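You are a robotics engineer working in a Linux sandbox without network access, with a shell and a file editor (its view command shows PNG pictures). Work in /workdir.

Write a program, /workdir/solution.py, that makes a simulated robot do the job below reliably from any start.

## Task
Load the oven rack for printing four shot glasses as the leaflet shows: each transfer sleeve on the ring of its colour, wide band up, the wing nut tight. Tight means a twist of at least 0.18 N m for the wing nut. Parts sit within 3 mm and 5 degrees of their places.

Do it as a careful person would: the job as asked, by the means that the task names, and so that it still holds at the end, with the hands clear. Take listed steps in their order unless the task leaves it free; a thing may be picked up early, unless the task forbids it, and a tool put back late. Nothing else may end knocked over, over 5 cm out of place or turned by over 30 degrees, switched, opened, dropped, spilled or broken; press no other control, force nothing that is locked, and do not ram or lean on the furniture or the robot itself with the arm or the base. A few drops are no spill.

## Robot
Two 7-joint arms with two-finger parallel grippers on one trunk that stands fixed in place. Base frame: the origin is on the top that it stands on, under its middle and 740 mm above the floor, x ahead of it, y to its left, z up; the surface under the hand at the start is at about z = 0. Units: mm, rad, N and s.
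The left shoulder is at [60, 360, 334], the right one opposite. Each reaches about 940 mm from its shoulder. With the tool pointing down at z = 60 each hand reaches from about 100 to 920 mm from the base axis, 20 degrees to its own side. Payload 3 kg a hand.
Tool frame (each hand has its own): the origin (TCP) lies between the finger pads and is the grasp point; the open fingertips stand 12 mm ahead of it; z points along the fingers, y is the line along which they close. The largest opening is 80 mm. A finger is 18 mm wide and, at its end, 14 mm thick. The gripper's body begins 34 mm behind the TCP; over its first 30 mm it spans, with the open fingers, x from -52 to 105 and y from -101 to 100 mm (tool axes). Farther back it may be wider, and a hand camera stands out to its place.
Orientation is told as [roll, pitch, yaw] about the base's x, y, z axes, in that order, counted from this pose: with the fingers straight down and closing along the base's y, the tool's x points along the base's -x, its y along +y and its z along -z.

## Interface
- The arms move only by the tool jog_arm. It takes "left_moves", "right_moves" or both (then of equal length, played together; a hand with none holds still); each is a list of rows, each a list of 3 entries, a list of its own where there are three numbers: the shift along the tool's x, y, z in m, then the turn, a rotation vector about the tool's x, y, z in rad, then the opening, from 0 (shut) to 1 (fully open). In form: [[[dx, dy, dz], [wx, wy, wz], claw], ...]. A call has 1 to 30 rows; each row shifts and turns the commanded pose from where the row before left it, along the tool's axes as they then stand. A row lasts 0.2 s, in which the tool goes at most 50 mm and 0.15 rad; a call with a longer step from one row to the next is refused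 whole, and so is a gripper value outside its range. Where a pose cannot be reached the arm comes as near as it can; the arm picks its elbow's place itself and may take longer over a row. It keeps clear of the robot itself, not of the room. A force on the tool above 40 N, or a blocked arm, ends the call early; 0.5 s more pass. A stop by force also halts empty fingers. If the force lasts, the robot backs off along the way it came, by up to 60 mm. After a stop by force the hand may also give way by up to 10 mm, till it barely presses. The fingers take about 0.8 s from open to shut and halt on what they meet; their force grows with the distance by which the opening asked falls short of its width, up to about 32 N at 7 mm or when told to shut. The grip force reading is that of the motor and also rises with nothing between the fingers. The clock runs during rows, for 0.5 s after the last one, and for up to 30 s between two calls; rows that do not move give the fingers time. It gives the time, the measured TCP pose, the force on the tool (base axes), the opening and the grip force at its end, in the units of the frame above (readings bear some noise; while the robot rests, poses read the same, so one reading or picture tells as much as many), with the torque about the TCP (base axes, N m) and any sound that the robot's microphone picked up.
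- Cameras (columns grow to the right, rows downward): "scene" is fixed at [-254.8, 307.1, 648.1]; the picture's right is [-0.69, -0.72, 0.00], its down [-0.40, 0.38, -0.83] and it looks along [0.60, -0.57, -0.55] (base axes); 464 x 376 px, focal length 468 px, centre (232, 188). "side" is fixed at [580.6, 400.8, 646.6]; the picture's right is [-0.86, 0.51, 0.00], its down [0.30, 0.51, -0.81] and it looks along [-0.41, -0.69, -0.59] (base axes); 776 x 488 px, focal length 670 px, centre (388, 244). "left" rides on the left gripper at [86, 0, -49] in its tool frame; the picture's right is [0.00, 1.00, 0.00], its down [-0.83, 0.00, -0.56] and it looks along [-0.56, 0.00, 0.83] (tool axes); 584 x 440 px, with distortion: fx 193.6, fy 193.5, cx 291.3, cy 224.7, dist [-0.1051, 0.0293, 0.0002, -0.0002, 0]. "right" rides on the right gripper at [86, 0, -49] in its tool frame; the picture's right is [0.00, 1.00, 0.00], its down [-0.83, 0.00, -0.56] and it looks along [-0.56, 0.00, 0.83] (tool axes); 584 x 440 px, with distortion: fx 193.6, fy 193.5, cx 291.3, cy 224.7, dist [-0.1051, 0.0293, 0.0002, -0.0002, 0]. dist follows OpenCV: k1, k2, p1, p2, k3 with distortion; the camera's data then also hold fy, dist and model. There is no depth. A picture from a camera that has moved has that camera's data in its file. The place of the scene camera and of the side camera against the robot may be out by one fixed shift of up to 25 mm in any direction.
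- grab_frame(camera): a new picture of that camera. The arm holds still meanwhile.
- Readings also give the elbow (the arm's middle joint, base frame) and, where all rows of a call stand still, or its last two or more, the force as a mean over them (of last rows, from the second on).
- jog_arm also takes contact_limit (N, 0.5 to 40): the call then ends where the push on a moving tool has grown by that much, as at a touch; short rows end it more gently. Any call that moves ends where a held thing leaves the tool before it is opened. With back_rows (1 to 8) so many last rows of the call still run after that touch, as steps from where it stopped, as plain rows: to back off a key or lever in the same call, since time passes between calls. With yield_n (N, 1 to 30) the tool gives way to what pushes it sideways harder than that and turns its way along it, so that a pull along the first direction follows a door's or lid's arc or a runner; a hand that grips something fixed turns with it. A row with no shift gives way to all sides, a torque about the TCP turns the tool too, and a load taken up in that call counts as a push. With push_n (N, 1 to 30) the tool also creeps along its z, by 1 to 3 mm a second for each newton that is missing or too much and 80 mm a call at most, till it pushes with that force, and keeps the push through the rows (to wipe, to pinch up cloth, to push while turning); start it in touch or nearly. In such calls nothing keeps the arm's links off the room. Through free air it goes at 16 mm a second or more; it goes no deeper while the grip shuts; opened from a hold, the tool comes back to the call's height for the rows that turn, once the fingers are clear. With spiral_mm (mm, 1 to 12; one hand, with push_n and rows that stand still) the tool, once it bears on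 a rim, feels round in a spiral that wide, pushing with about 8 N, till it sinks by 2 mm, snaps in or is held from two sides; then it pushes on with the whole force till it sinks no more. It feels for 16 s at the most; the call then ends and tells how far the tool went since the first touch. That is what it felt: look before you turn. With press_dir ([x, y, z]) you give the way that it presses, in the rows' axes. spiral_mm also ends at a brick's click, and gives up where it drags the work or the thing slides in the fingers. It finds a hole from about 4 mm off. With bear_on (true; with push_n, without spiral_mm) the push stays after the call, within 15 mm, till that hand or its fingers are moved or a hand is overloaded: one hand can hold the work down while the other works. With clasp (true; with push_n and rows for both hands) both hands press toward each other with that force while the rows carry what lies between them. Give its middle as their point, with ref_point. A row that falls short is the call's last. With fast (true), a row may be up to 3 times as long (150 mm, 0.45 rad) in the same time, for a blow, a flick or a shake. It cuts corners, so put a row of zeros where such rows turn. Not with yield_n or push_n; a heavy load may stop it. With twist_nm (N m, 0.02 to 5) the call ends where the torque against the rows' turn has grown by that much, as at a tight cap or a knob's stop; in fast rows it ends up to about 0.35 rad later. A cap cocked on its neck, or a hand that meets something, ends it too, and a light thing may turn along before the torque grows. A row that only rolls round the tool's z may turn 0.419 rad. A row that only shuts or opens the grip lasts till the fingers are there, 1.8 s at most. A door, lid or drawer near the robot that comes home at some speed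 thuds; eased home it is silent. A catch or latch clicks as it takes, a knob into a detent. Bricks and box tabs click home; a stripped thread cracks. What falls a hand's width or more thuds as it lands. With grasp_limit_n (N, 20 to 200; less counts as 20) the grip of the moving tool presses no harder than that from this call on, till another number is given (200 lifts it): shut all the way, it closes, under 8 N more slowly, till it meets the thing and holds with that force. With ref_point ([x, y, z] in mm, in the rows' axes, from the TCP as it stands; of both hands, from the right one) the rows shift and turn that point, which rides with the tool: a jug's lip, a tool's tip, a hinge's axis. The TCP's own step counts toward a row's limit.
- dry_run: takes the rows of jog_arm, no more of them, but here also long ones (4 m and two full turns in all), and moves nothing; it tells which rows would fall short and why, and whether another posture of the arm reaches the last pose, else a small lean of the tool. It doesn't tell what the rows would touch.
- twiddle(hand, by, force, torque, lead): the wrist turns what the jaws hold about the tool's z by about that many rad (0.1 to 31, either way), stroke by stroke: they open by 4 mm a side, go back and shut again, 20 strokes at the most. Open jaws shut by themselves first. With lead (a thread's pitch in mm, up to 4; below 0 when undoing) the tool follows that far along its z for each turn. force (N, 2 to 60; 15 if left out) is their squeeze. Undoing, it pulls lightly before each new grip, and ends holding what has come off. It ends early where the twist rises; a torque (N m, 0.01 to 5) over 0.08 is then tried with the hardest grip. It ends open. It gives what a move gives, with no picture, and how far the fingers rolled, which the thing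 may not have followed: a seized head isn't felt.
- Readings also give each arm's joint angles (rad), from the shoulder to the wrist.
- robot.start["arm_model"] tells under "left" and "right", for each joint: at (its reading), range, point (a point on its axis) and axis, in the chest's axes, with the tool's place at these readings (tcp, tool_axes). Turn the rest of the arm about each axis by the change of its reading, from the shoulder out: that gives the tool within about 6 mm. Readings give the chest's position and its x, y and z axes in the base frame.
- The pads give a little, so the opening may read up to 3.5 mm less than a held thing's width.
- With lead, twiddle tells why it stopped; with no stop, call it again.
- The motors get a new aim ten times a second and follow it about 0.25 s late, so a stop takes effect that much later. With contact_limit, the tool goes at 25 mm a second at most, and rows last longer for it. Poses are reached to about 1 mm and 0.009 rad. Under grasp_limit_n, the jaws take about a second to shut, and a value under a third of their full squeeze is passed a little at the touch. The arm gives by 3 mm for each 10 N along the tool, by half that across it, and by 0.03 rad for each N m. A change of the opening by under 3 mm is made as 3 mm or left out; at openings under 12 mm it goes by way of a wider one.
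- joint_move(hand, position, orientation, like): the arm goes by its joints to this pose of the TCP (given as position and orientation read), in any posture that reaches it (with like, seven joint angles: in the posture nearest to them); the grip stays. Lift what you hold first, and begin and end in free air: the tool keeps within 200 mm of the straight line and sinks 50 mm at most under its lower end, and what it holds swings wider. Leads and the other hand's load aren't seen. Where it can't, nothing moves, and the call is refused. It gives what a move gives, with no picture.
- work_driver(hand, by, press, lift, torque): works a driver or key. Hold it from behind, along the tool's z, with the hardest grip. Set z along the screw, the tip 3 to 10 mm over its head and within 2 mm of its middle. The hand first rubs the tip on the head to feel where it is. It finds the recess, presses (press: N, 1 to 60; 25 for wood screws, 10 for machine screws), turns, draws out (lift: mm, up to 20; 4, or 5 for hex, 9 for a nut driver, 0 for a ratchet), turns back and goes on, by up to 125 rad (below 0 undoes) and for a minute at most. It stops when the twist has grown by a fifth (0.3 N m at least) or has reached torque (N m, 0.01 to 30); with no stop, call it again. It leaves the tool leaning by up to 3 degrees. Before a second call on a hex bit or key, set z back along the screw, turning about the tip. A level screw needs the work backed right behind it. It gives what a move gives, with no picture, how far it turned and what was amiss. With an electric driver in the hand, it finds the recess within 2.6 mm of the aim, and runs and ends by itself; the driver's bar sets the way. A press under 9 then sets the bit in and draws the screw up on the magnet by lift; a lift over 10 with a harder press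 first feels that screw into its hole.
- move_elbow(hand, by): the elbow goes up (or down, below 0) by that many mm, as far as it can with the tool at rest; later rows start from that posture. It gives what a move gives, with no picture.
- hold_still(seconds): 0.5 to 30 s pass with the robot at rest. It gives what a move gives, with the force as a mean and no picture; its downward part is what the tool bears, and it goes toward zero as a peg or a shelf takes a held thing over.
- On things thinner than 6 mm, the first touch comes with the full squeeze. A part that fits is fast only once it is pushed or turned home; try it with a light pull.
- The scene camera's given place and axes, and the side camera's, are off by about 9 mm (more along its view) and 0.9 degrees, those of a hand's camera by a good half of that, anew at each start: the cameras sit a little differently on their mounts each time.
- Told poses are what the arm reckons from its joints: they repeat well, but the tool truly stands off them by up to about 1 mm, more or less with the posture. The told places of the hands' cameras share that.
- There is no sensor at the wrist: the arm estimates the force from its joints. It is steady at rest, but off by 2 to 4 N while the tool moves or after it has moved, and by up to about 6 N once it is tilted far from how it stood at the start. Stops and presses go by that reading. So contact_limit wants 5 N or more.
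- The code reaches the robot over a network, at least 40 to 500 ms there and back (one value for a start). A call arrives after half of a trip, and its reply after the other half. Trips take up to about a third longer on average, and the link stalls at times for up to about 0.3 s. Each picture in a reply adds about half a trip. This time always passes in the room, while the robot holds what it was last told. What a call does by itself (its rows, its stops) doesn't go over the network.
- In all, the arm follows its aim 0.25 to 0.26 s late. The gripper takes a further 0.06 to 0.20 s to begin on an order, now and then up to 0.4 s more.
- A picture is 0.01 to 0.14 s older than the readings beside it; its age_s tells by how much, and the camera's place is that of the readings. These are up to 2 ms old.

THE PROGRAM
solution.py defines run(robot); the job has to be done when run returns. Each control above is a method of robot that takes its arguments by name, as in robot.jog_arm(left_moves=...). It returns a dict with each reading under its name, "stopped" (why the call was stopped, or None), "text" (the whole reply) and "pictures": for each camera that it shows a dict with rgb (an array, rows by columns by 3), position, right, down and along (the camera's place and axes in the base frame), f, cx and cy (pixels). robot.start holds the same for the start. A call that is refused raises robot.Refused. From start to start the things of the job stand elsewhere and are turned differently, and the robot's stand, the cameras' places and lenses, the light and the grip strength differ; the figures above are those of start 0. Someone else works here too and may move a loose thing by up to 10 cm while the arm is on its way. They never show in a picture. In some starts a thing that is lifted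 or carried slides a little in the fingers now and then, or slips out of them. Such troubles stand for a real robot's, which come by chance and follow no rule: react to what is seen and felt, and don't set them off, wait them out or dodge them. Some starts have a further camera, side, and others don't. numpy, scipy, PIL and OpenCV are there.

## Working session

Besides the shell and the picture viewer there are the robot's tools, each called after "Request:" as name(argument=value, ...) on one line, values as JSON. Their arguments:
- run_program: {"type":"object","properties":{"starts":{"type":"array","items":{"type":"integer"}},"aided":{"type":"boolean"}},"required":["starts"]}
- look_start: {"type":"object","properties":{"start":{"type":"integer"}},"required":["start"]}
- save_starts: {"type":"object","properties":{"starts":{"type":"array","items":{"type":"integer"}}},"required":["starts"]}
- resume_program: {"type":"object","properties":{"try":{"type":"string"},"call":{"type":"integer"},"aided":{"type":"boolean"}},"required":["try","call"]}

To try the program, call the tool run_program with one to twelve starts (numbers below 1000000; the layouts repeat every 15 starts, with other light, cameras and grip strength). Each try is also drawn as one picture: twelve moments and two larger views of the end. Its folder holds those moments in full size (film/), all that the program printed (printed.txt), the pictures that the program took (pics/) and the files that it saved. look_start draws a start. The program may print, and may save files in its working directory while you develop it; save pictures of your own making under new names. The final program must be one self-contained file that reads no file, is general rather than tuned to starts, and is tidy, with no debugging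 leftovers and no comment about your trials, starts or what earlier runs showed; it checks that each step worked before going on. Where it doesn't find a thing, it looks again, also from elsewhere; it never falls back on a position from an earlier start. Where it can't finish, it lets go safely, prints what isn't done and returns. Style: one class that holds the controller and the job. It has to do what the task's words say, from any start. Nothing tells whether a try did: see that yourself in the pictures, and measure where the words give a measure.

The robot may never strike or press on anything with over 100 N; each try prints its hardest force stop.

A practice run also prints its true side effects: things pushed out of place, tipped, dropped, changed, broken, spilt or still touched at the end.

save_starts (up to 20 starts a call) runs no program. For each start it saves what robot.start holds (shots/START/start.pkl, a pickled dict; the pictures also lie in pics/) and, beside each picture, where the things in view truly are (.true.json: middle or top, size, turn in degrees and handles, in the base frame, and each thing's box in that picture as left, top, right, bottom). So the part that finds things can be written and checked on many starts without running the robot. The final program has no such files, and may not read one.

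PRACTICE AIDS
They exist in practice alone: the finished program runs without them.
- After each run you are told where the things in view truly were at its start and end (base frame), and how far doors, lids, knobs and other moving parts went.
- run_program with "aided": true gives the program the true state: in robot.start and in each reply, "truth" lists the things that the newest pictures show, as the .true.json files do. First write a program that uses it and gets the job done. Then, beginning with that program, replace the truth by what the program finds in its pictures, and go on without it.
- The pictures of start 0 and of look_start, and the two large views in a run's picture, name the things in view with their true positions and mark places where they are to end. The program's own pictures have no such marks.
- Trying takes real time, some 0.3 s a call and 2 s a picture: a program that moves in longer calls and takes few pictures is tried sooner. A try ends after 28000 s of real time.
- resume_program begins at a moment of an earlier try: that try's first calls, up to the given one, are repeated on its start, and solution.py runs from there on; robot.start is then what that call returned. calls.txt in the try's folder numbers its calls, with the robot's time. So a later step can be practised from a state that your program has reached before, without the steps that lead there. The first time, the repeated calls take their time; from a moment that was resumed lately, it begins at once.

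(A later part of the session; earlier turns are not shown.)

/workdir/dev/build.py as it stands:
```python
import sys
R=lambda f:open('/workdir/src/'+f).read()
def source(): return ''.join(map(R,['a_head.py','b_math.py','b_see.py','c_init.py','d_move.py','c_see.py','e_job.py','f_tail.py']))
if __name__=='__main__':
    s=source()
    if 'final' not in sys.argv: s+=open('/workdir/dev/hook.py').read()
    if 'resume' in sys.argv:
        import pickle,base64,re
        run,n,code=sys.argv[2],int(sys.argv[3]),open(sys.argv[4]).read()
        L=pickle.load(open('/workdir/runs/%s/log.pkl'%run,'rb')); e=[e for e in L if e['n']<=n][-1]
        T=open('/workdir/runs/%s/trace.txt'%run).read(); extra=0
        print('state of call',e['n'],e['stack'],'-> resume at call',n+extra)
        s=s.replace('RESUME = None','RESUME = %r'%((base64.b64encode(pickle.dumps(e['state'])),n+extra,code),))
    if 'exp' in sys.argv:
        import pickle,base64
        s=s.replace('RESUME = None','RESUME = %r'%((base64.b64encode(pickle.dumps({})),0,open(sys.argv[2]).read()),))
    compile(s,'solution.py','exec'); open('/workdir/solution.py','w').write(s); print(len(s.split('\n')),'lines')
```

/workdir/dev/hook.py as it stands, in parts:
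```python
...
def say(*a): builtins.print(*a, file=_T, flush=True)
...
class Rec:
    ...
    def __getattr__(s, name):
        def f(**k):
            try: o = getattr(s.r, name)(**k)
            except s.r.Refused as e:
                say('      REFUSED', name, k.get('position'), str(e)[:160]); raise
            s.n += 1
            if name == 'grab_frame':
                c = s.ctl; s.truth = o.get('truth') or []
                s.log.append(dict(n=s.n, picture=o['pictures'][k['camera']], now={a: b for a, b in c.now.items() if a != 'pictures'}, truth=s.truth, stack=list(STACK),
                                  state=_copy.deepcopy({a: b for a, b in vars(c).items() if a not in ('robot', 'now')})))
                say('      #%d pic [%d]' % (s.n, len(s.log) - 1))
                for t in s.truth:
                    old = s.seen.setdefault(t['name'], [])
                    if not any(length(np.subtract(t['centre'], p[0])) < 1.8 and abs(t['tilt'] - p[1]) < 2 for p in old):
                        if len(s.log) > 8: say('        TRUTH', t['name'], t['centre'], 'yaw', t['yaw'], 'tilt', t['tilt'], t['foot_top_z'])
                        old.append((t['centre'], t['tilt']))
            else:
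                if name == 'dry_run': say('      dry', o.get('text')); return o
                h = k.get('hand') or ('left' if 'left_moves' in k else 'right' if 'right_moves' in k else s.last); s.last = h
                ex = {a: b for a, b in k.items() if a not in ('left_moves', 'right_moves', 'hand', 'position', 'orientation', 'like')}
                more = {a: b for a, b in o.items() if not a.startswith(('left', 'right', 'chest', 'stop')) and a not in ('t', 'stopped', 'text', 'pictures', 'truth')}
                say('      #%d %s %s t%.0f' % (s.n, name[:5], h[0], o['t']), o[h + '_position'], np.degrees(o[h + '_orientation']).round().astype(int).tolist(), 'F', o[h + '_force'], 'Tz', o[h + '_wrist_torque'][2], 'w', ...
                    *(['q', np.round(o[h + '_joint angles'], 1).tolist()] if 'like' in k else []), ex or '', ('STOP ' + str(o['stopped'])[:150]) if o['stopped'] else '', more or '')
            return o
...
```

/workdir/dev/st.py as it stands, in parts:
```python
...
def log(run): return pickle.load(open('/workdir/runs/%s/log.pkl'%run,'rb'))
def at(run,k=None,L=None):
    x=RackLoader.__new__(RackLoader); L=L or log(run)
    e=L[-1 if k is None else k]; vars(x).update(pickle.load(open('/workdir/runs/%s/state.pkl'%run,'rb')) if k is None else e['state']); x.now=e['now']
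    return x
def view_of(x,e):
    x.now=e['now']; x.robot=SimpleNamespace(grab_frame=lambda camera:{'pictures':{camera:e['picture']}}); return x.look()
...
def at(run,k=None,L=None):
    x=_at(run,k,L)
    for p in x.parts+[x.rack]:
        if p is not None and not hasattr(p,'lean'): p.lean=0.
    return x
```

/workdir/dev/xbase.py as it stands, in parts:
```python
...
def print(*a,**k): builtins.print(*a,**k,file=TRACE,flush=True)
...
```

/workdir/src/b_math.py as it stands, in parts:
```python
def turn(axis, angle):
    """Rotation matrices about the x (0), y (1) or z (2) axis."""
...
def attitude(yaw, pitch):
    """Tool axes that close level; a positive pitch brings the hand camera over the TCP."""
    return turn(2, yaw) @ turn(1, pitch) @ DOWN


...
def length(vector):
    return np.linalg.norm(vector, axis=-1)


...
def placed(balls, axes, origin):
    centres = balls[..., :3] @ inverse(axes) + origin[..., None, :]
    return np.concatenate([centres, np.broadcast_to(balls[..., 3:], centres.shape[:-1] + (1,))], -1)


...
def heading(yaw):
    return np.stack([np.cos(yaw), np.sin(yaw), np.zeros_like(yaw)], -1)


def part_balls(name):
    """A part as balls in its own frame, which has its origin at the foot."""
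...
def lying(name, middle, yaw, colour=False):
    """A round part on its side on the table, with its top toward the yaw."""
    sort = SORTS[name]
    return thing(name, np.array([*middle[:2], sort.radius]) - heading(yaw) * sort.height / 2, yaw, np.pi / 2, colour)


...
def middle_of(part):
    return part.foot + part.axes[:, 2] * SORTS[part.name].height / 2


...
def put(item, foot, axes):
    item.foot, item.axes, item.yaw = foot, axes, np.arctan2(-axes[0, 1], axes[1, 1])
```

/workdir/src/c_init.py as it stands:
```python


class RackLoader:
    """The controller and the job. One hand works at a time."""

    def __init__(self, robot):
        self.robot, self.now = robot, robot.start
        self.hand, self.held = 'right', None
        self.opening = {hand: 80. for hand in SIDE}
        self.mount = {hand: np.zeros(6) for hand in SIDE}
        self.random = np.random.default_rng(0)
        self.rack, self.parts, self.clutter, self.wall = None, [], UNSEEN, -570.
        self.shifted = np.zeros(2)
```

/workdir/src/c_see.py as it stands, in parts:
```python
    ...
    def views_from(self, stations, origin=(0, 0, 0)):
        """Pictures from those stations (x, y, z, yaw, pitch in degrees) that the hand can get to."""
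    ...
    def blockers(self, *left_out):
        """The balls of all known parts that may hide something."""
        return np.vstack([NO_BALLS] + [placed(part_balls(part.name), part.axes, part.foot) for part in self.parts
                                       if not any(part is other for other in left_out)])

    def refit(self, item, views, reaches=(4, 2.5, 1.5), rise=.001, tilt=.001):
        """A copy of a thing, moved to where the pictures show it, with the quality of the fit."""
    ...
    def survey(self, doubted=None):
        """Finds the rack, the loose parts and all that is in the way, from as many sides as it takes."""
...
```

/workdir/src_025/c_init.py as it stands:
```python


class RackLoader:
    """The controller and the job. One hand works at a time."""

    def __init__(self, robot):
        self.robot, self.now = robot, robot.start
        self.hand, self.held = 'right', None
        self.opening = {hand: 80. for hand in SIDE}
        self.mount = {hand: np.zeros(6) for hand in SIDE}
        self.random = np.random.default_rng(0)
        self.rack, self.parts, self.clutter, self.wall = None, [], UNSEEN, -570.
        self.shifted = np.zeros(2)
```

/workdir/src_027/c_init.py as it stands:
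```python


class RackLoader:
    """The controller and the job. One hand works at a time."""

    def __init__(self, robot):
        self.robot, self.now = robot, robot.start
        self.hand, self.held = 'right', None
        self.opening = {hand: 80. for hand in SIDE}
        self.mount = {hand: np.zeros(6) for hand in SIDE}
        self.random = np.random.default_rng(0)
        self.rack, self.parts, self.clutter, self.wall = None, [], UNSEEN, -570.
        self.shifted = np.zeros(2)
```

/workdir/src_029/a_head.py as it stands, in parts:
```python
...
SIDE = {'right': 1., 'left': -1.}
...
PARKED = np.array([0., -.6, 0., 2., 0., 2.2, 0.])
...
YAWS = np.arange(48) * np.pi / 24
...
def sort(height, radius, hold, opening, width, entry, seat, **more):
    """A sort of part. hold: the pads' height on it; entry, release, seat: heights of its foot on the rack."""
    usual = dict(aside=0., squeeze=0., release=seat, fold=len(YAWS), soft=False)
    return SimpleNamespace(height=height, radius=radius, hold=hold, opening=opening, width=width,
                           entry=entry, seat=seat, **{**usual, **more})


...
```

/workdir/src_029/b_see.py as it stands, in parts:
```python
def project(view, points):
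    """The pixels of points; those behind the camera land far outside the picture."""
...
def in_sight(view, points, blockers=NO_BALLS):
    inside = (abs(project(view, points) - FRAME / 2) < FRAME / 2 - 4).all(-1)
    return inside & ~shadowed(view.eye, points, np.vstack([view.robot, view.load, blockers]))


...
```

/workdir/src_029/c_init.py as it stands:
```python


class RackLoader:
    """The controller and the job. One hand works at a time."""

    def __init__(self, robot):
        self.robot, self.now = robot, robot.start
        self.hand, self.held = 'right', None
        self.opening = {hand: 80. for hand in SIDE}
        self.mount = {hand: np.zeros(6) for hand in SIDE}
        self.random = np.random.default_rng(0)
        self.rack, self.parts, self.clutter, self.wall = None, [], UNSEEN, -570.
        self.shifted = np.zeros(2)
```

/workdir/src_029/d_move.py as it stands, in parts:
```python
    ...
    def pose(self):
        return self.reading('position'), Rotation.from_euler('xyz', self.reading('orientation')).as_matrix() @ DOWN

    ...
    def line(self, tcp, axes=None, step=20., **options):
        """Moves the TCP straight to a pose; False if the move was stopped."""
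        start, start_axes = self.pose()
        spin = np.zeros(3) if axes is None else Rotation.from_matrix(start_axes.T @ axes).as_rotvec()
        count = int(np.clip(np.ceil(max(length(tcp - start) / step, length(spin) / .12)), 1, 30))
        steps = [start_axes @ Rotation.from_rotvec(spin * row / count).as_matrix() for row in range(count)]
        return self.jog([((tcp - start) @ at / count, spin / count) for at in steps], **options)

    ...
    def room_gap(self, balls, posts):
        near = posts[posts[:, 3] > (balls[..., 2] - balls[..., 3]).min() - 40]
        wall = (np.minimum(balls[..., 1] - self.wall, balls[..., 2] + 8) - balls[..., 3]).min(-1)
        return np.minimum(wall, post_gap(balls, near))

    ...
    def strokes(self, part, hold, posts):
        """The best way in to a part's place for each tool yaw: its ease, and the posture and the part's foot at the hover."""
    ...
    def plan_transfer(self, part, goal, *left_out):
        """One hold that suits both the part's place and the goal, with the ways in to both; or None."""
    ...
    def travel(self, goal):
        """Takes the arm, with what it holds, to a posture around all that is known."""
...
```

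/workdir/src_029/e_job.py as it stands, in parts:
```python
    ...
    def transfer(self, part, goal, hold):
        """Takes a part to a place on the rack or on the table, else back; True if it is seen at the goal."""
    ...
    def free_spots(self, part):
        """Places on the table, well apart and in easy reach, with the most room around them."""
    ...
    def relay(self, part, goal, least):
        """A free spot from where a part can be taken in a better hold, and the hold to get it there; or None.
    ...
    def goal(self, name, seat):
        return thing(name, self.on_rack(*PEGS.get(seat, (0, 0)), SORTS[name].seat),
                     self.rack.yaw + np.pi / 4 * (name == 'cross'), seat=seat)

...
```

```bash
cd /workdir; cat > tmp/t13.py <<'E'
exec(open('/workdir/dev/st.py').read())
x=at('027_start15'); x.held=None
part=[p for p in x.parts if p.name=='sleeve' and not p.seat]; print([(p.foot,p.colour) for p in part],x.wall)
part=max(part,key=lambda p:p.foot[0]); goal=x.goal('sleeve',part.colour)
for k in range(4):
    t=time.time(); h=x.plan_transfer(part,goal); r=x.relay(part,goal,0)
    print(k,h and (np.degrees(h.pitch),h.ease),r and (r[0].foot,np.degrees(r[1].pitch),r[1].ease,np.degrees(r[1].pick.yaw)),'%.0fs'%(time.time()-t))
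    x.clutter[:,2]-=2.5; x.wall-=1.5
E
python tmp/t13.py
```

```text
[(array([ 561.91, -537.79,   -0.  ]), 'green')] -589.0
0 None None 14s
1 None (array([ 385., -475.,    0.]), np.float64(-10.0), np.float64(0.03035336841070925), np.float64(270.0000000061368)) 3s
2 None (array([385., -85.,   0.]), np.float64(-10.0), np.float64(0.301405252108219), np.float64(270.0000000061368)) 2s
3 None (array([ 355., -475.,    0.]), np.float64(-10.0), np.float64(0.577802957186344), np.float64(270.0000000061368)) 2s
```

```bash
cd /workdir; cat > tmp/exp_lay.py <<'E'
for hand in SIDE:
    x.hand = hand
    x.line(np.array([*x.pose()[0][:2], max(x.pose()[0][2], 380)]))
x.travel(PARKED); x.hand = 'right'; x.survey()
G = attitude.__globals__; plain = G['holds']
def around(part):
    m = middle_of(part) * (1, 1, 0)
    say('AROUND', part.name, part.foot, part.yaw, part.lean)
    x.views_from([(*(d * heading(part.yaw + a))[:2], z, 0, 34) for a in (0, np.pi) for d, z in ((150, 230), (190, 330))], m)
    say('DONE')
for name in ('glass', 'sleeve', 'wrap'):
    G['holds'] = lambda part: plain(lying(part.name, (0, 0), 0.))
    best = None
    for part in [p for p in x.parts if p.name == name]:
        posts = x.posts(part)
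        if max(w.ease for h in G['holds'](part)[:4] for w in x.strokes(part, h, posts)) < .3: continue
        for spot in x.free_spots(part)[:4]:
            for yaw in x.random.permutation(YAWS[::6]):
                stop = lying(name, spot, yaw, part.colour)
                if x.room_gap(placed(part_balls(name), stop.axes, stop.foot), posts) < 5: continue
                if max(w.ease for h in G['holds'](part)[:4] for w in x.strokes(stop, h, posts)) < .3: continue
                hold = x.plan_transfer(part, stop)
                if hold and hold.ease > .25: best = hold; break
            if best: break
        if best: break
    G['holds'] = plain
    say('PLAN', name, best and (stop.foot, np.degrees(stop.yaw), np.degrees(best.pitch)))
    if not best: continue
    put(part, part.foot, turn(2, best.pick.yaw + np.pi * (best.pitch > 0)))
    if not x.transfer(part, stop, best): x.survey(); continue
    around(part)
x.survey()
E
python dev/build.py exp tmp/exp_lay.py
```

```text
1418 lines
```

Request:
run_program(starts=[0,6,8,5,10,12], aided=true)

```text
start 0: the program ran to its end; ended at 248 s after 164 calls; force stops 0; side effects: none; picture: runs/030_start0/film.png
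truly, at the start (base frame, mm): oven rack middle [234.0, -286.0, 59.0], turned -90.0 degrees; white shot glass middle [179.0, -428.0, 40.0], turned -70.0 degrees; sunrise transfer sleeve middle [370.0, -455.0, 37.0], turned -89.0 degrees; silicone wrap middle [223.0, -147.0, 32.0], turned -76.0 degrees; white shot glass middle [292.0, -414.0, 40.0], turned -76.0 degrees; flower transfer sleeve middle [160.0, -494.0, 37.0], turned -84.0 degrees; silicone wrap middle [106.0, -93.0, 32.0], turned -85.0 degrees; white shot glass middle [446.0, -367.0, 40.0], turned -96.0 degrees; mountain transfer sleeve middle [464.0, -524.0, 37.0], turned -86.0 degrees; silicone wrap middle [299.0, -148.0, 32.0], turned -80.0 degrees; white shot glass middle [371.0, -392.0, 40.0], turned -81.0 degrees; wave transfer sleeve middle [302.0, -522.0, 37.0], turned -15.0 degrees; silicone wrap middle [275.0, -54.0, 32.0], turned -96.0 degrees; hold-down cross middle [456.0, -108.0, 8.0], turned -102.0 degrees; wing nut middle [369.0, -242.0, 11.0], turned -18.0 degrees; shipping label middle [412.0, 35.0, 75.0], turned -90.0 degrees
truly, at the end (base frame, mm): oven rack middle [234.0, -286.0, 59.0], turned -90.0 degrees; white shot glass middle [179.0, -428.0, 40.0], turned -70.0 degrees; sunrise transfer sleeve middle [370.0, -455.0, 37.0], turned -89.0 degrees; silicone wrap middle [223.0, -147.0, 32.0], turned -76.0 degrees; white shot glass middle [292.0, -414.0, 40.0], turned -76.0 degrees; flower transfer sleeve middle [160.0, -494.0, 37.0], turned -84.0 degrees; silicone wrap middle [291.0, -7.0, 74.0], turned 104.0 degrees; white shot glass middle [446.0, -367.0, 40.0], turned -96.0 degrees; mountain transfer sleeve middle [492.0, -247.0, 21.0], turned 45.0 degrees; silicone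 wrap middle [299.0, -148.0, 32.0], turned -80.0 degrees; white shot glass middle [371.0, -392.0, 40.0], turned -81.0 degrees; wave transfer sleeve middle [302.0, -522.0, 37.0], turned -15.0 degrees; silicone wrap middle [275.0, -54.0, 32.0], turned -96.0 degrees; hold-down cross middle [456.0, -108.0, 8.0], turned -102.0 degrees; wing nut middle [369.0, -242.0, 11.0], turned -18.0 degrees; shipping label middle [412.0, 35.0, 75.0], turned -90.0 degrees

start 6: the program crashed; ended at 71 s after 36 calls; force stops 0; side effects: oven glass3 is still touched; picture: runs/030_start6/film.png
truly, at the start (base frame, mm): oven rack middle [237.0, -397.0, 59.0], turned -85.0 degrees; white shot glass middle [224.0, -534.0, 40.0], turned -97.0 degrees; sunrise transfer sleeve middle [365.0, -624.0, 37.0], turned -108.0 degrees; silicone wrap middle [176.0, -252.0, 32.0], turned -97.0 degrees; white shot glass middle [294.0, -531.0, 40.0], turned -83.0 degrees; silicone wrap middle [234.0, -159.0, 32.0], turned -95.0 degrees; white shot glass middle [403.0, -406.0, 40.0], turned -85.0 degrees; mountain transfer sleeve middle [450.0, -617.0, 37.0], turned -38.0 degrees; silicone wrap middle [266.0, -240.0, 32.0], turned -107.0 degrees; white shot glass middle [394.0, -498.0, 40.0], turned -88.0 degrees; wave transfer sleeve middle [260.0, -609.0, 37.0], turned -50.0 degrees; silicone wrap middle [305.0, -165.0, 32.0], turned -90.0 degrees; hold-down cross middle [414.0, -226.0, 8.0], turned -96.0 degrees; wing nut middle [445.0, -345.0, 11.0], turned -17.0 degrees; leaflet middle [595.0, -361.0, 139.0], turned -87.0 degrees; shipping label middle [412.0, -65.0, 75.0], turned -90.0 degrees
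truly, at the end (base frame, mm): oven rack middle [237.0, -397.0, 59.0], turned -85.0 degrees; white shot glass middle [224.0, -534.0, 40.0], turned -97.0 degrees; sunrise transfer sleeve middle [365.0, -624.0, 37.0], turned -108.0 degrees; silicone wrap middle [176.0, -252.0, 32.0], turned -97.0 degrees; white shot glass middle [294.0, -531.0, 40.0], turned -83.0 degrees; silicone wrap middle [234.0, -159.0, 32.0], turned -95.0 degrees; white shot glass middle [403.0, -406.0, 40.0], turned -85.0 degrees; mountain transfer sleeve middle [450.0, -617.0, 37.0], turned -38.0 degrees; silicone wrap middle [266.0, -240.0, 32.0], turned -107.0 degrees; white shot glass middle [201.0, 64.0, 166.0], turned 90.0 degrees; wave transfer sleeve middle [260.0, -609.0, 37.0], turned -50.0 degrees; silicone wrap middle [305.0, -165.0, 32.0], turned -90.0 degrees; hold-down cross middle [414.0, -226.0, 8.0], turned -96.0 degrees; wing nut middle [445.0, -345.0, 11.0], turned -17.0 degrees; brown carton back bottom flap middle [226.0, 140.0, 11.0], turned to 0.0 degrees (shut 90.0, open 0.0); key ring box middle [220.0, -53.0, 13.0], turned -92.0 degrees
truly, parts that move: brown carton back bottom flap turns from 90 (shut) to 0 (open) degrees: 0 at the start, 0 to 0 on the way, 0 at the end
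Traceback (most recent call last):
  File "solution.py", line 1412, in run
    import base64; vars(x).update(pickle.loads(base64.b64decode(RESUME[0]))); rec.n = RESUME[1]; exec(RESUME[2], dict(globals(), x=x, rec=rec))
                                                                                                 ~~~~^^^^^^^^^^^^^^^^^^^^^^^^^^^^^^^^^^^^^^^^^^
  File "<string>", line 30, in <module>
  File "solution.py", line 1398, in g
    try: r = fn(self, *a, **k)
             ~~^^^^^^^^^^^^^^^
  File "solution.py", line 1129, in transfer
    if self.held and self.deliver(part, goal, hold.place, yaw):
                     ~~~~~~~~~~~~^^^^^^^^^^^^^^^^^^^^^^^^^^^^^
  File "solution.py", line 1398, in g
    try: r = fn(self, *a, **k)
             ~~^^^^^^^^^^^^^^^
  File "solution.py", line 1109, in deliver
    down = self.insert(goal.seat, yaw) if goal.seat else self.stand(goal.foot, yaw)
                                                         ~~~~~~~~~~^^^^^^^^^^^^^^^^
  File "solution.py", line 1398, in g
    try: r = fn(self, *a, **k)
             ~~^^^^^^^^^^^^^^^
  File "solution.py", line 1098, in stand
    self.measure_held(self.look())
                      ~~~~~~~~~^^
  File "solution.py", line 780, in look
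    picture = self.robot.grab_frame(camera=self.hand)['pictures'][self.hand]
              ~~~~~~~~~~~~~~~~~~~~~^^^^^^^^^^^^^^^^^^
  File "solution.py", line 1382, in f
    if len(s.log) > 8: say('        TRUTH', t['name'], t['centre'], 'yaw', t['yaw'], 'tilt', t['tilt'], t['foot_top_z'])
                                                                           ~^^^^^^^
KeyError: 'yaw'

start 8: the program ran to its end; ended at 291 s after 165 calls; force stops 0; side effects: none; picture: runs/030_start8/film.png
truly, at the start (base frame, mm): oven rack middle [238.0, -386.0, 59.0], turned -93.0 degrees; white shot glass middle [198.0, -528.0, 40.0], turned -104.0 degrees; sunrise transfer sleeve middle [295.0, -527.0, 37.0], turned -104.0 degrees; silicone wrap middle [226.0, -246.0, 32.0], turned -90.0 degrees; white shot glass middle [395.0, -438.0, 40.0], turned -116.0 degrees; silicone wrap middle [157.0, -185.0, 32.0], turned -89.0 degrees; white shot glass middle [475.0, -437.0, 40.0], turned -97.0 degrees; mountain transfer sleeve middle [501.0, -580.0, 37.0], turned -60.0 degrees; silicone wrap middle [306.0, -248.0, 32.0], turned -88.0 degrees; white shot glass middle [421.0, -504.0, 40.0], turned -109.0 degrees; wave transfer sleeve middle [330.0, -629.0, 37.0], turned -44.0 degrees; silicone wrap middle [259.0, -149.0, 32.0], turned -111.0 degrees; hold-down cross middle [437.0, -218.0, 8.0], turned -89.0 degrees; wing nut middle [412.0, -336.0, 11.0], turned -12.0 degrees; shipping label middle [412.0, -65.0, 75.0], turned -90.0 degrees; label feeder middle [438.0, -65.0, 38.0], turned -90.0 degrees
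truly, at the end (base frame, mm): oven rack middle [238.0, -386.0, 59.0], turned -93.0 degrees; white shot glass middle [198.0, -528.0, 40.0], turned -104.0 degrees; sunrise transfer sleeve middle [295.0, -527.0, 37.0], turned -104.0 degrees; silicone wrap middle [226.0, -246.0, 32.0], turned -90.0 degrees; white shot glass middle [413.0, -399.0, 19.0], turned 0.0 degrees; flower transfer sleeve middle [134.0, -516.0, 37.0], turned -87.0 degrees; silicone wrap middle [157.0, -185.0, 32.0], turned -89.0 degrees; white shot glass middle [475.0, -437.0, 40.0], turned -97.0 degrees; mountain transfer sleeve middle [501.0, -580.0, 37.0], turned -60.0 degrees; silicone wrap middle [306.0, -248.0, 32.0], turned -89.0 degrees; white shot glass middle [421.0, -504.0, 40.0], turned -109.0 degrees; wave transfer sleeve middle [371.0, -626.0, 21.0], turned 136.0 degrees; silicone wrap middle [259.0, -149.0, 32.0], turned -111.0 degrees; hold-down cross middle [437.0, -218.0, 8.0], turned -89.0 degrees; wing nut middle [412.0, -336.0, 11.0], turned -12.0 degrees; shot glass box middle [298.0, -50.0, 23.0], turned -88.0 degrees

start 5: the program ran to its end; ended at 209 s after 118 calls; force stops 0; side effects: none; picture: runs/030_start5/film.png
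truly, at the start (base frame, mm): oven rack middle [245.0, -390.0, 59.0], turned -93.0 degrees; sunrise transfer sleeve middle [363.0, -638.0, 37.0], turned -83.0 degrees; silicone wrap middle [220.0, -243.0, 32.0], turned -114.0 degrees; white shot glass middle [290.0, -532.0, 40.0], turned -94.0 degrees; silicone wrap middle [169.0, -147.0, 32.0], turned -106.0 degrees; white shot glass middle [403.0, -463.0, 40.0], turned -78.0 degrees; mountain transfer sleeve middle [448.0, -568.0, 37.0], turned -65.0 degrees; silicone wrap middle [313.0, -253.0, 32.0], turned -97.0 degrees; white shot glass middle [377.0, -529.0, 40.0], turned -105.0 degrees; wave transfer sleeve middle [279.0, -599.0, 37.0], turned -47.0 degrees; silicone wrap middle [298.0, -154.0, 32.0], turned -82.0 degrees; hold-down cross middle [425.0, -210.0, 8.0], turned -84.0 degrees; wing nut middle [459.0, -346.0, 11.0], turned -53.0 degrees; shipping label middle [412.0, -65.0, 75.0], turned -90.0 degrees; leaflet middle [608.0, -396.0, 139.0], turned -93.0 degrees; label feeder middle [438.0, -65.0, 38.0], turned -90.0 degrees
truly, at the end (base frame, mm): oven rack middle [245.0, -390.0, 59.0], turned -93.0 degrees; white shot glass middle [208.0, -525.0, 40.0], turned -97.0 degrees; sunrise transfer sleeve middle [363.0, -638.0, 37.0], turned -83.0 degrees; silicone wrap middle [220.0, -243.0, 32.0], turned -114.0 degrees; white shot glass middle [290.0, -532.0, 40.0], turned -94.0 degrees; flower transfer sleeve middle [171.0, -632.0, 37.0], turned -51.0 degrees; silicone wrap middle [169.0, -147.0, 32.0], turned -106.0 degrees; white shot glass middle [477.0, -414.0, 19.0], turned 135.0 degrees; mountain transfer sleeve middle [448.0, -568.0, 37.0], turned -65.0 degrees; silicone wrap middle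 [313.0, -253.0, 32.0], turned -97.0 degrees; white shot glass middle [377.0, -529.0, 40.0], turned -105.0 degrees; wave transfer sleeve middle [279.0, -599.0, 37.0], turned -47.0 degrees; silicone wrap middle [298.0, -154.0, 32.0], turned -82.0 degrees; hold-down cross middle [425.0, -210.0, 8.0], turned -84.0 degrees; wing nut middle [459.0, -346.0, 11.0], turned -53.0 degrees; shot glass box middle [298.0, -50.0, 23.0], turned -88.0 degrees

start 10: the program ran to its end; ended at 208 s after 131 calls; force stops 0; side effects: none; picture: runs/030_start10/film.png
truly, at the start (base frame, mm): oven rack middle [257.0, -394.0, 59.0], turned -92.0 degrees; white shot glass middle [206.0, -523.0, 40.0], turned -79.0 degrees; sunrise transfer sleeve middle [365.0, -625.0, 37.0], turned -85.0 degrees; silicone wrap middle [221.0, -237.0, 32.0], turned -89.0 degrees; white shot glass middle [291.0, -518.0, 40.0], turned -91.0 degrees; flower transfer sleeve middle [149.0, -621.0, 37.0], turned -77.0 degrees; silicone wrap middle [134.0, -159.0, 32.0], turned -119.0 degrees; white shot glass middle [419.0, -455.0, 40.0], turned -86.0 degrees; mountain transfer sleeve middle [454.0, -584.0, 37.0], turned -35.0 degrees; silicone wrap middle [291.0, -247.0, 32.0], turned -89.0 degrees; white shot glass middle [431.0, -514.0, 40.0], turned -92.0 degrees; wave transfer sleeve middle [278.0, -574.0, 37.0], turned -2.0 degrees; silicone wrap middle [306.0, -158.0, 32.0], turned -79.0 degrees; hold-down cross middle [429.0, -227.0, 8.0], turned -93.0 degrees; wing nut middle [468.0, -380.0, 11.0], turned -31.0 degrees; leaflet middle [658.0, 175.0, 139.0], turned -90.0 degrees
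truly, at the end (base frame, mm): oven rack middle [257.0, -394.0, 59.0], turned -92.0 degrees; white shot glass middle [206.0, -523.0, 40.0], turned -79.0 degrees; sunrise transfer sleeve middle [365.0, -625.0, 37.0], turned -85.0 degrees; silicone wrap middle [221.0, -237.0, 32.0], turned -89.0 degrees; white shot glass middle [416.0, -310.0, 19.0], turned -135.0 degrees; flower transfer sleeve middle [149.0, -621.0, 37.0], turned -77.0 degrees; silicone wrap middle [134.0, -159.0, 32.0], turned -119.0 degrees; white shot glass middle [419.0, -455.0, 40.0], turned -86.0 degrees; mountain transfer sleeve middle [454.0, -584.0, 37.0], turned -35.0 degrees; silicone wrap middle [291.0, -247.0, 32.0], turned -89.0 degrees; white shot glass middle [431.0, -514.0, 40.0], turned -92.0 degrees; wave transfer sleeve middle [278.0, -574.0, 37.0], turned -2.0 degrees; silicone wrap middle [306.0, -158.0, 32.0], turned -79.0 degrees; hold-down cross middle [429.0, -227.0, 8.0], turned -93.0 degrees; wing nut middle [468.0, -380.0, 11.0], turned -31.0 degrees; shot glass box middle [298.0, -50.0, 23.0], turned -88.0 degrees

start 12: the program crashed; ended at 111 s after 62 calls; force stops 0; side effects: oven sleeve2 is still touched; picture: runs/030_start12/film.png
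truly, at the start (base frame, mm): oven rack middle [259.0, -403.0, 59.0], turned -93.0 degrees; white shot glass middle [229.0, -533.0, 40.0], turned -92.0 degrees; sunrise transfer sleeve middle [364.0, -609.0, 37.0], turned -84.0 degrees; silicone wrap middle [218.0, -250.0, 32.0], turned -88.0 degrees; white shot glass middle [292.0, -534.0, 40.0], turned -89.0 degrees; silicone wrap middle [134.0, -160.0, 32.0], turned -78.0 degrees; white shot glass middle [443.0, -446.0, 40.0], turned -108.0 degrees; mountain transfer sleeve middle [457.0, -539.0, 37.0], turned -23.0 degrees; silicone wrap middle [321.0, -257.0, 32.0], turned -96.0 degrees; white shot glass middle [367.0, -528.0, 40.0], turned -90.0 degrees; wave transfer sleeve middle [288.0, -595.0, 37.0], turned 6.0 degrees; silicone wrap middle [280.0, -151.0, 32.0], turned -72.0 degrees; hold-down cross middle [429.0, -213.0, 8.0], turned -80.0 degrees; wing nut middle [429.0, -312.0, 11.0], turned -17.0 degrees; leaflet middle [658.0, 175.0, 139.0], turned -90.0 degrees; shipping label middle [412.0, -65.0, 75.0], turned -90.0 degrees
truly, at the end (base frame, mm): oven rack middle [259.0, -403.0, 59.0], turned -93.0 degrees; white shot glass middle [229.0, -533.0, 40.0], turned -92.0 degrees; sunrise transfer sleeve middle [364.0, -609.0, 37.0], turned -84.0 degrees; silicone wrap middle [218.0, -250.0, 32.0], turned -88.0 degrees; white shot glass middle [292.0, -534.0, 40.0], turned -89.0 degrees; silicone wrap middle [134.0, -160.0, 32.0], turned -78.0 degrees; white shot glass middle [443.0, -446.0, 40.0], turned -108.0 degrees; mountain transfer sleeve middle [175.0, 50.0, 163.0], turned 0.0 degrees; silicone wrap middle [321.0, -257.0, 32.0], turned -96.0 degrees; white shot glass middle [495.0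, -337.0, 19.0], turned -135.0 degrees; wave transfer sleeve middle [288.0, -595.0, 37.0], turned 6.0 degrees; silicone wrap middle [280.0, -151.0, 32.0], turned -72.0 degrees; hold-down cross middle [429.0, -213.0, 8.0], turned -80.0 degrees; wing nut middle [429.0, -312.0, 11.0], turned -17.0 degrees; brown carton back bottom flap middle [226.0, 140.0, 11.0], turned to 0.0 degrees (shut 90.0, open 0.0); key ring box middle [220.0, -53.0, 13.0], turned -92.0 degrees
truly, parts that move: brown carton back bottom flap turns from 90 (shut) to 0 (open) degrees: 0 at the start, 0 to 0 on the way, 0 at the end
Traceback (most recent call last):
  File "solution.py", line 1412, in run
    import base64; vars(x).update(pickle.loads(base64.b64decode(RESUME[0]))); rec.n = RESUME[1]; exec(RESUME[2], dict(globals(), x=x, rec=rec))
                                                                                                 ~~~~^^^^^^^^^^^^^^^^^^^^^^^^^^^^^^^^^^^^^^^^^^
  File "<string>", line 30, in <module>
  File "solution.py", line 1398, in g
    try: r = fn(self, *a, **k)
             ~~^^^^^^^^^^^^^^^
  File "solution.py", line 1129, in transfer
    if self.held and self.deliver(part, goal, hold.place, yaw):
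                     ~~~~~~~~~~~~^^^^^^^^^^^^^^^^^^^^^^^^^^^^^
  File "solution.py", line 1398, in g
    try: r = fn(self, *a, **k)
             ~~^^^^^^^^^^^^^^^
  File "solution.py", line 1109, in deliver
    down = self.insert(goal.seat, yaw) if goal.seat else self.stand(goal.foot, yaw)
                                                         ~~~~~~~~~~^^^^^^^^^^^^^^^^
  File "solution.py", line 1398, in g
    try: r = fn(self, *a, **k)
             ~~^^^^^^^^^^^^^^^
  File "solution.py", line 1098, in stand
    self.measure_held(self.look())
                      ~~~~~~~~~^^
  File "solution.py", line 780, in look
    picture = self.robot.grab_frame(camera=self.hand)['pictures'][self.hand]
              ~~~~~~~~~~~~~~~~~~~~~^^^^^^^^^^^^^^^^^^
  File "solution.py", line 1382, in f
    if len(s.log) > 8: say('        TRUTH', t['name'], t['centre'], 'yaw', t['yaw'], 'tilt', t['tilt'], t['foot_top_z'])
                                                                           ~^^^^^^^
KeyError: 'yaw'
```

```bash
cd /workdir; sed -i "s/for t in s.truth:/for t in [t for t in s.truth if 'yaw' in t and 'tilt' in t]:/" dev/hook.py; for r in 0 8 5 10 12; do echo == $r; grep -E "PLAN|AROUND|< (transfer|stand|fetch|deliver)|STOP|measure_held" runs/030_start$r/trace.txt | cut -c1-170; done; cat > tmp/t14.py <<'E'
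exec(open('/workdir/dev/st.py').read())
rows=[]; import warnings; warnings.simplefilter('ignore')
D=[]
for run in ('030_start8','030_start5','030_start10','030_start12','027_start16','029_start18','029_start20','029_start22'):
    L=log(run); ks=[k for k,e in enumerate(L) if 'views_from' in e['stack'] and any('glass' in t['name'] and t.get('tilt',0)>60 for t in e['truth'])]
    x=at(run,ks[-1],L); x.held=None; views=[view_of(x,L[k]) for k in ks]
    t=[t for t in L[ks[-1]]['truth'] if 'glass' in t['name'] and t.get('tilt',0)>60][0]
    x.parts=[p for p in at(run,None,L).parts if not p.lean and length((p.foot-t['centre'])[:2])>30]
    f=x.refit(lying('glass',t['centre'],np.radians(t['yaw']+90)),views); print(run,middle_of(f),t['centre'],t['yaw'],f.quality,len(views))
    D.append((run,f,views,x.blockers()))
    row=[]
    for z,n in ((0,-1),(80,1)):
        c=f.foot+z*f.axes[:,2]; al=[v for v in views if n*f.axes[:,2]@(v.eye-c)/length(v.eye-c)>.3 and in_sight(v,c[None],x.blockers())[0]]
        al.sort(key=lambda v:-n*f.axes[:,2]@(v.eye-c)/length(v.eye-c)**3); part=[]
        for v in al[:5]:
            p=project(v,c[None])[0]; r=193*32/((c-v.eye)@v.axes[:,2])
            im=cv2.getRectSubPix(v.rgb,(int(2*r),int(2*r)),tuple(map(float,p))); im=im*200/np.percentile(im,97); part.append(cv2.resize(im,(110,110),interpolation=cv2.INTER_CUBIC))
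        row+=part+[np.zeros((110,110,3),np.float32)]*(5-len(part))+[np.full((110,10,3),255,np.float32)]
    rows.append(np.hstack(row))
cv2.imwrite('/workdir/tmp/o.png',np.vstack(rows)[...,::-1].clip(0,255).astype(np.uint8)); pickle.dump(D,open('/workdir/tmp/ends.pkl','wb'))
E
python tmp/t14.py
```

```text
== 0
PLAN glass (array([ 518.28, -323.28,   19.  ]), np.float64(135.0), np.float64(68.0))
 < fetch  = False (8s)
< transfer  = False (9s)
PLAN sleeve (array([ 516.16, -276.16,   20.5 ]), np.float64(135.0), np.float64(-50.0))
  < measure_held view = [0.85 [ 1.85 -0.17  0.81 -0.23  0.82 -0.  ]]
 < fetch  = True (12s)
   < measure_held view = [0.75 [-1.27  1.03 -1.1   0.03  0.27 -0.  ]]
      #67 jog_a r t119 [472.4, -230.9, 25.3] [0, 39, 135] F [-0.7, -0.2, 0.1] Tz 0.11 w 40.9 8.7 {'contact_limit': 6} STOP stopped in row 2 (right hand): the force on the
  < stand [ 516.16 -276.16   20.5 ] -3.93 = True (3s)
 < deliver  = True (9s)
< transfer  = True (21s)
AROUND sleeve [ 515.94 -275.89   20.5 ] 2.356194490192345 1.5707963267948966
PLAN wrap (array([347.37, -62.37,  26.  ]), np.float64(315.0), np.float64(-50.0))
  < measure_held view = [0.54 [ 4.94  0.66  1.41 -0.28 -1.88 -0.  ]]
 < fetch  = True (8s)
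 < deliver  = False (3s)
< transfer  = False (12s)
== 8
PLAN glass (array([ 415., -440.,   19.]), np.float64(90.0), np.float64(68.0))
  < measure_held view = [0.69 [-0.28  0.25  0.5   0.01  0.24  0.  ]]
 < fetch  = True (14s)
   < measure_held view = [0.73 [ 1.15 -0.14 -1.18  0.02  0.01  0.  ]]
      #37 jog_a r t74 [414.3, -373.1, 23.8] [0, -22, -90] F [1.3, -0.3, 1.9] Tz 0.02 w 37.6 30.4 {'contact_limit': 6} STOP stopped in row 2 (right hand): the force on the
  < stand [ 415. -440.   19.] 1.57 = True (4s)
 < deliver  = True (10s)
< transfer  = True (24s)
AROUND glass [ 414.3  -439.67   19.  ] 1.570796326794897 1.5707963267948966
PLAN sleeve (array([ 343.84, -651.16,   20.5 ]), np.float64(45.0), np.float64(-56.0))
  < measure_held view = [0.79 [-1.77  0.21  0.7   0.18  1.65  0.  ]]
 < fetch  = True (9s)
   < measure_held view = [0.77 [ 0.02 -0.03 -0.51  0.44 -0.07  0.  ]]
      #71 jog_a r t125 [388.3, -607.8, 22.2] [0, 32, 46] F [0.4, 1.4, 3.0] Tz 0.0 w 40.8 4.0 {'contact_limit': 6} STOP stopped in row 2 (right hand): the force on the too
  < stand [ 343.84 -651.16   20.5 ] -5.50 = True (3s)
 < deliver  = True (11s)
< transfer  = True (21s)
AROUND sleeve [ 344.61 -651.41   20.5 ] 0.7853981633974485 1.5707963267948966
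PLAN wrap (array([ 347.37, -197.37,   26.  ]), np.float64(315.0), np.float64(68.0))
 < fetch  = False (8s)
< transfer  = False (9s)
== 5
PLAN glass (array([ 503.28, -386.72,   19.  ]), np.float64(224.99999999999997), np.float64(-56.0))
  < measure_held view = [0.73 [ 1.93  0.24  1.08 -0.23  0.07  0.  ]]
 < fetch  = True (15s)
   < measure_held view = [0.63 [-0.38 -0.29 -2.5   0.34 -2.8   0.  ]]
  < stand [ 503.28 -386.72   19.  ] -2.36 = True (3s)
 < deliver  = True (17s)
< transfer  = True (32s)
AROUND glass [ 503.86 -386.68   19.  ] -2.3561944901923457 1.5707963267948966
PLAN sleeve None
PLAN wrap (array([ 175., -192.,   26.]), np.float64(90.0), np.float64(68.0))
 < fetch  = False (11s)
< transfer  = False (14s)
== 10
PLAN glass (array([ 443.28, -338.28,   19.  ]), np.float64(135.0), np.float64(-56.0))
  < measure_held view = [0.56 [ 0.73 -1.4   1.66  0.46 -1.    0.  ]]
 < fetch  = True (14s)
   < measure_held view = [0.81 [-0.49  1.13 -0.07 -0.02  2.05 -0.  ]]
  < stand [ 443.28 -338.28   19.  ] -3.93 = True (3s)
 < deliver  = True (12s)
< transfer  = True (27s)
AROUND glass [ 444.5  -338.59   19.  ] 2.356194490192345 1.5707963267948966
PLAN sleeve None
PLAN wrap (array([ 347.63, -287.63,   26.  ]), np.float64(135.0), np.float64(68.0))
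 < fetch  = False (9s)
< transfer  = False (9s)
== 12
PLAN glass (array([ 518.28, -368.28,   19.  ]), np.float64(135.0), np.float64(-50.0))
  < measure_held view = [0.74 [ 2.2  -0.17  1.25 -0.38 -0.97  0.  ]]
 < fetch  = True (14s)
   < measure_held view = [0.75 [-2.68  0.61 -0.68  0.26  1.16 -0.  ]]
  < stand [ 518.28 -368.28   19.  ] -3.93 = True (4s)
 < deliver  = True (13s)
< transfer  = True (27s)
AROUND glass [ 518.53 -369.04   19.  ] 2.356194490192345 1.5707963267948966
PLAN sleeve (array([175. ,  13. ,  20.5]), np.float64(90.0), np.float64(-50.0))
  < measure_held view = [0.76 [ 2.3   0.21  0.98  0.1   1.08 -0.  ]]
 < fetch  = True (9s)
    self.measure_held(self.look())
030_start8 [ 414.06 -399.6    19.  ] [413.0, -399.0, 19.0] 0.0 0.7816813630487622 37
030_start5 [ 476.7  -414.46   19.  ] [477.0, -414.0, 19.0] 135.0 0.8071932404297723 34
030_start10 [ 415.58 -311.08   19.  ] [416.0, -310.0, 19.0] -135.0 0.8391386825810014 34
030_start12 [ 493.67 -336.66   19.  ] [495.0, -337.0, 19.0] -135.0 0.6551717461322665 2
027_start16 [ 467.38 -370.74   19.  ] [470.0, -369.0, 19.0] -83.0 0.6149303795051458 16
029_start18 [ 454.06 -385.5    19.  ] [455.0, -387.0, 19.0] -150.0 0.709583877234893 18
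029_start20 [ 414.34 -441.5    19.  ] [414.0, -442.0, 19.0] -20.0 0.8066284533151529 21
029_start22 [ 486.57 -316.93   19.  ] [486.0, -317.0, 19.0] -127.0 0.7255426667957083 18
```

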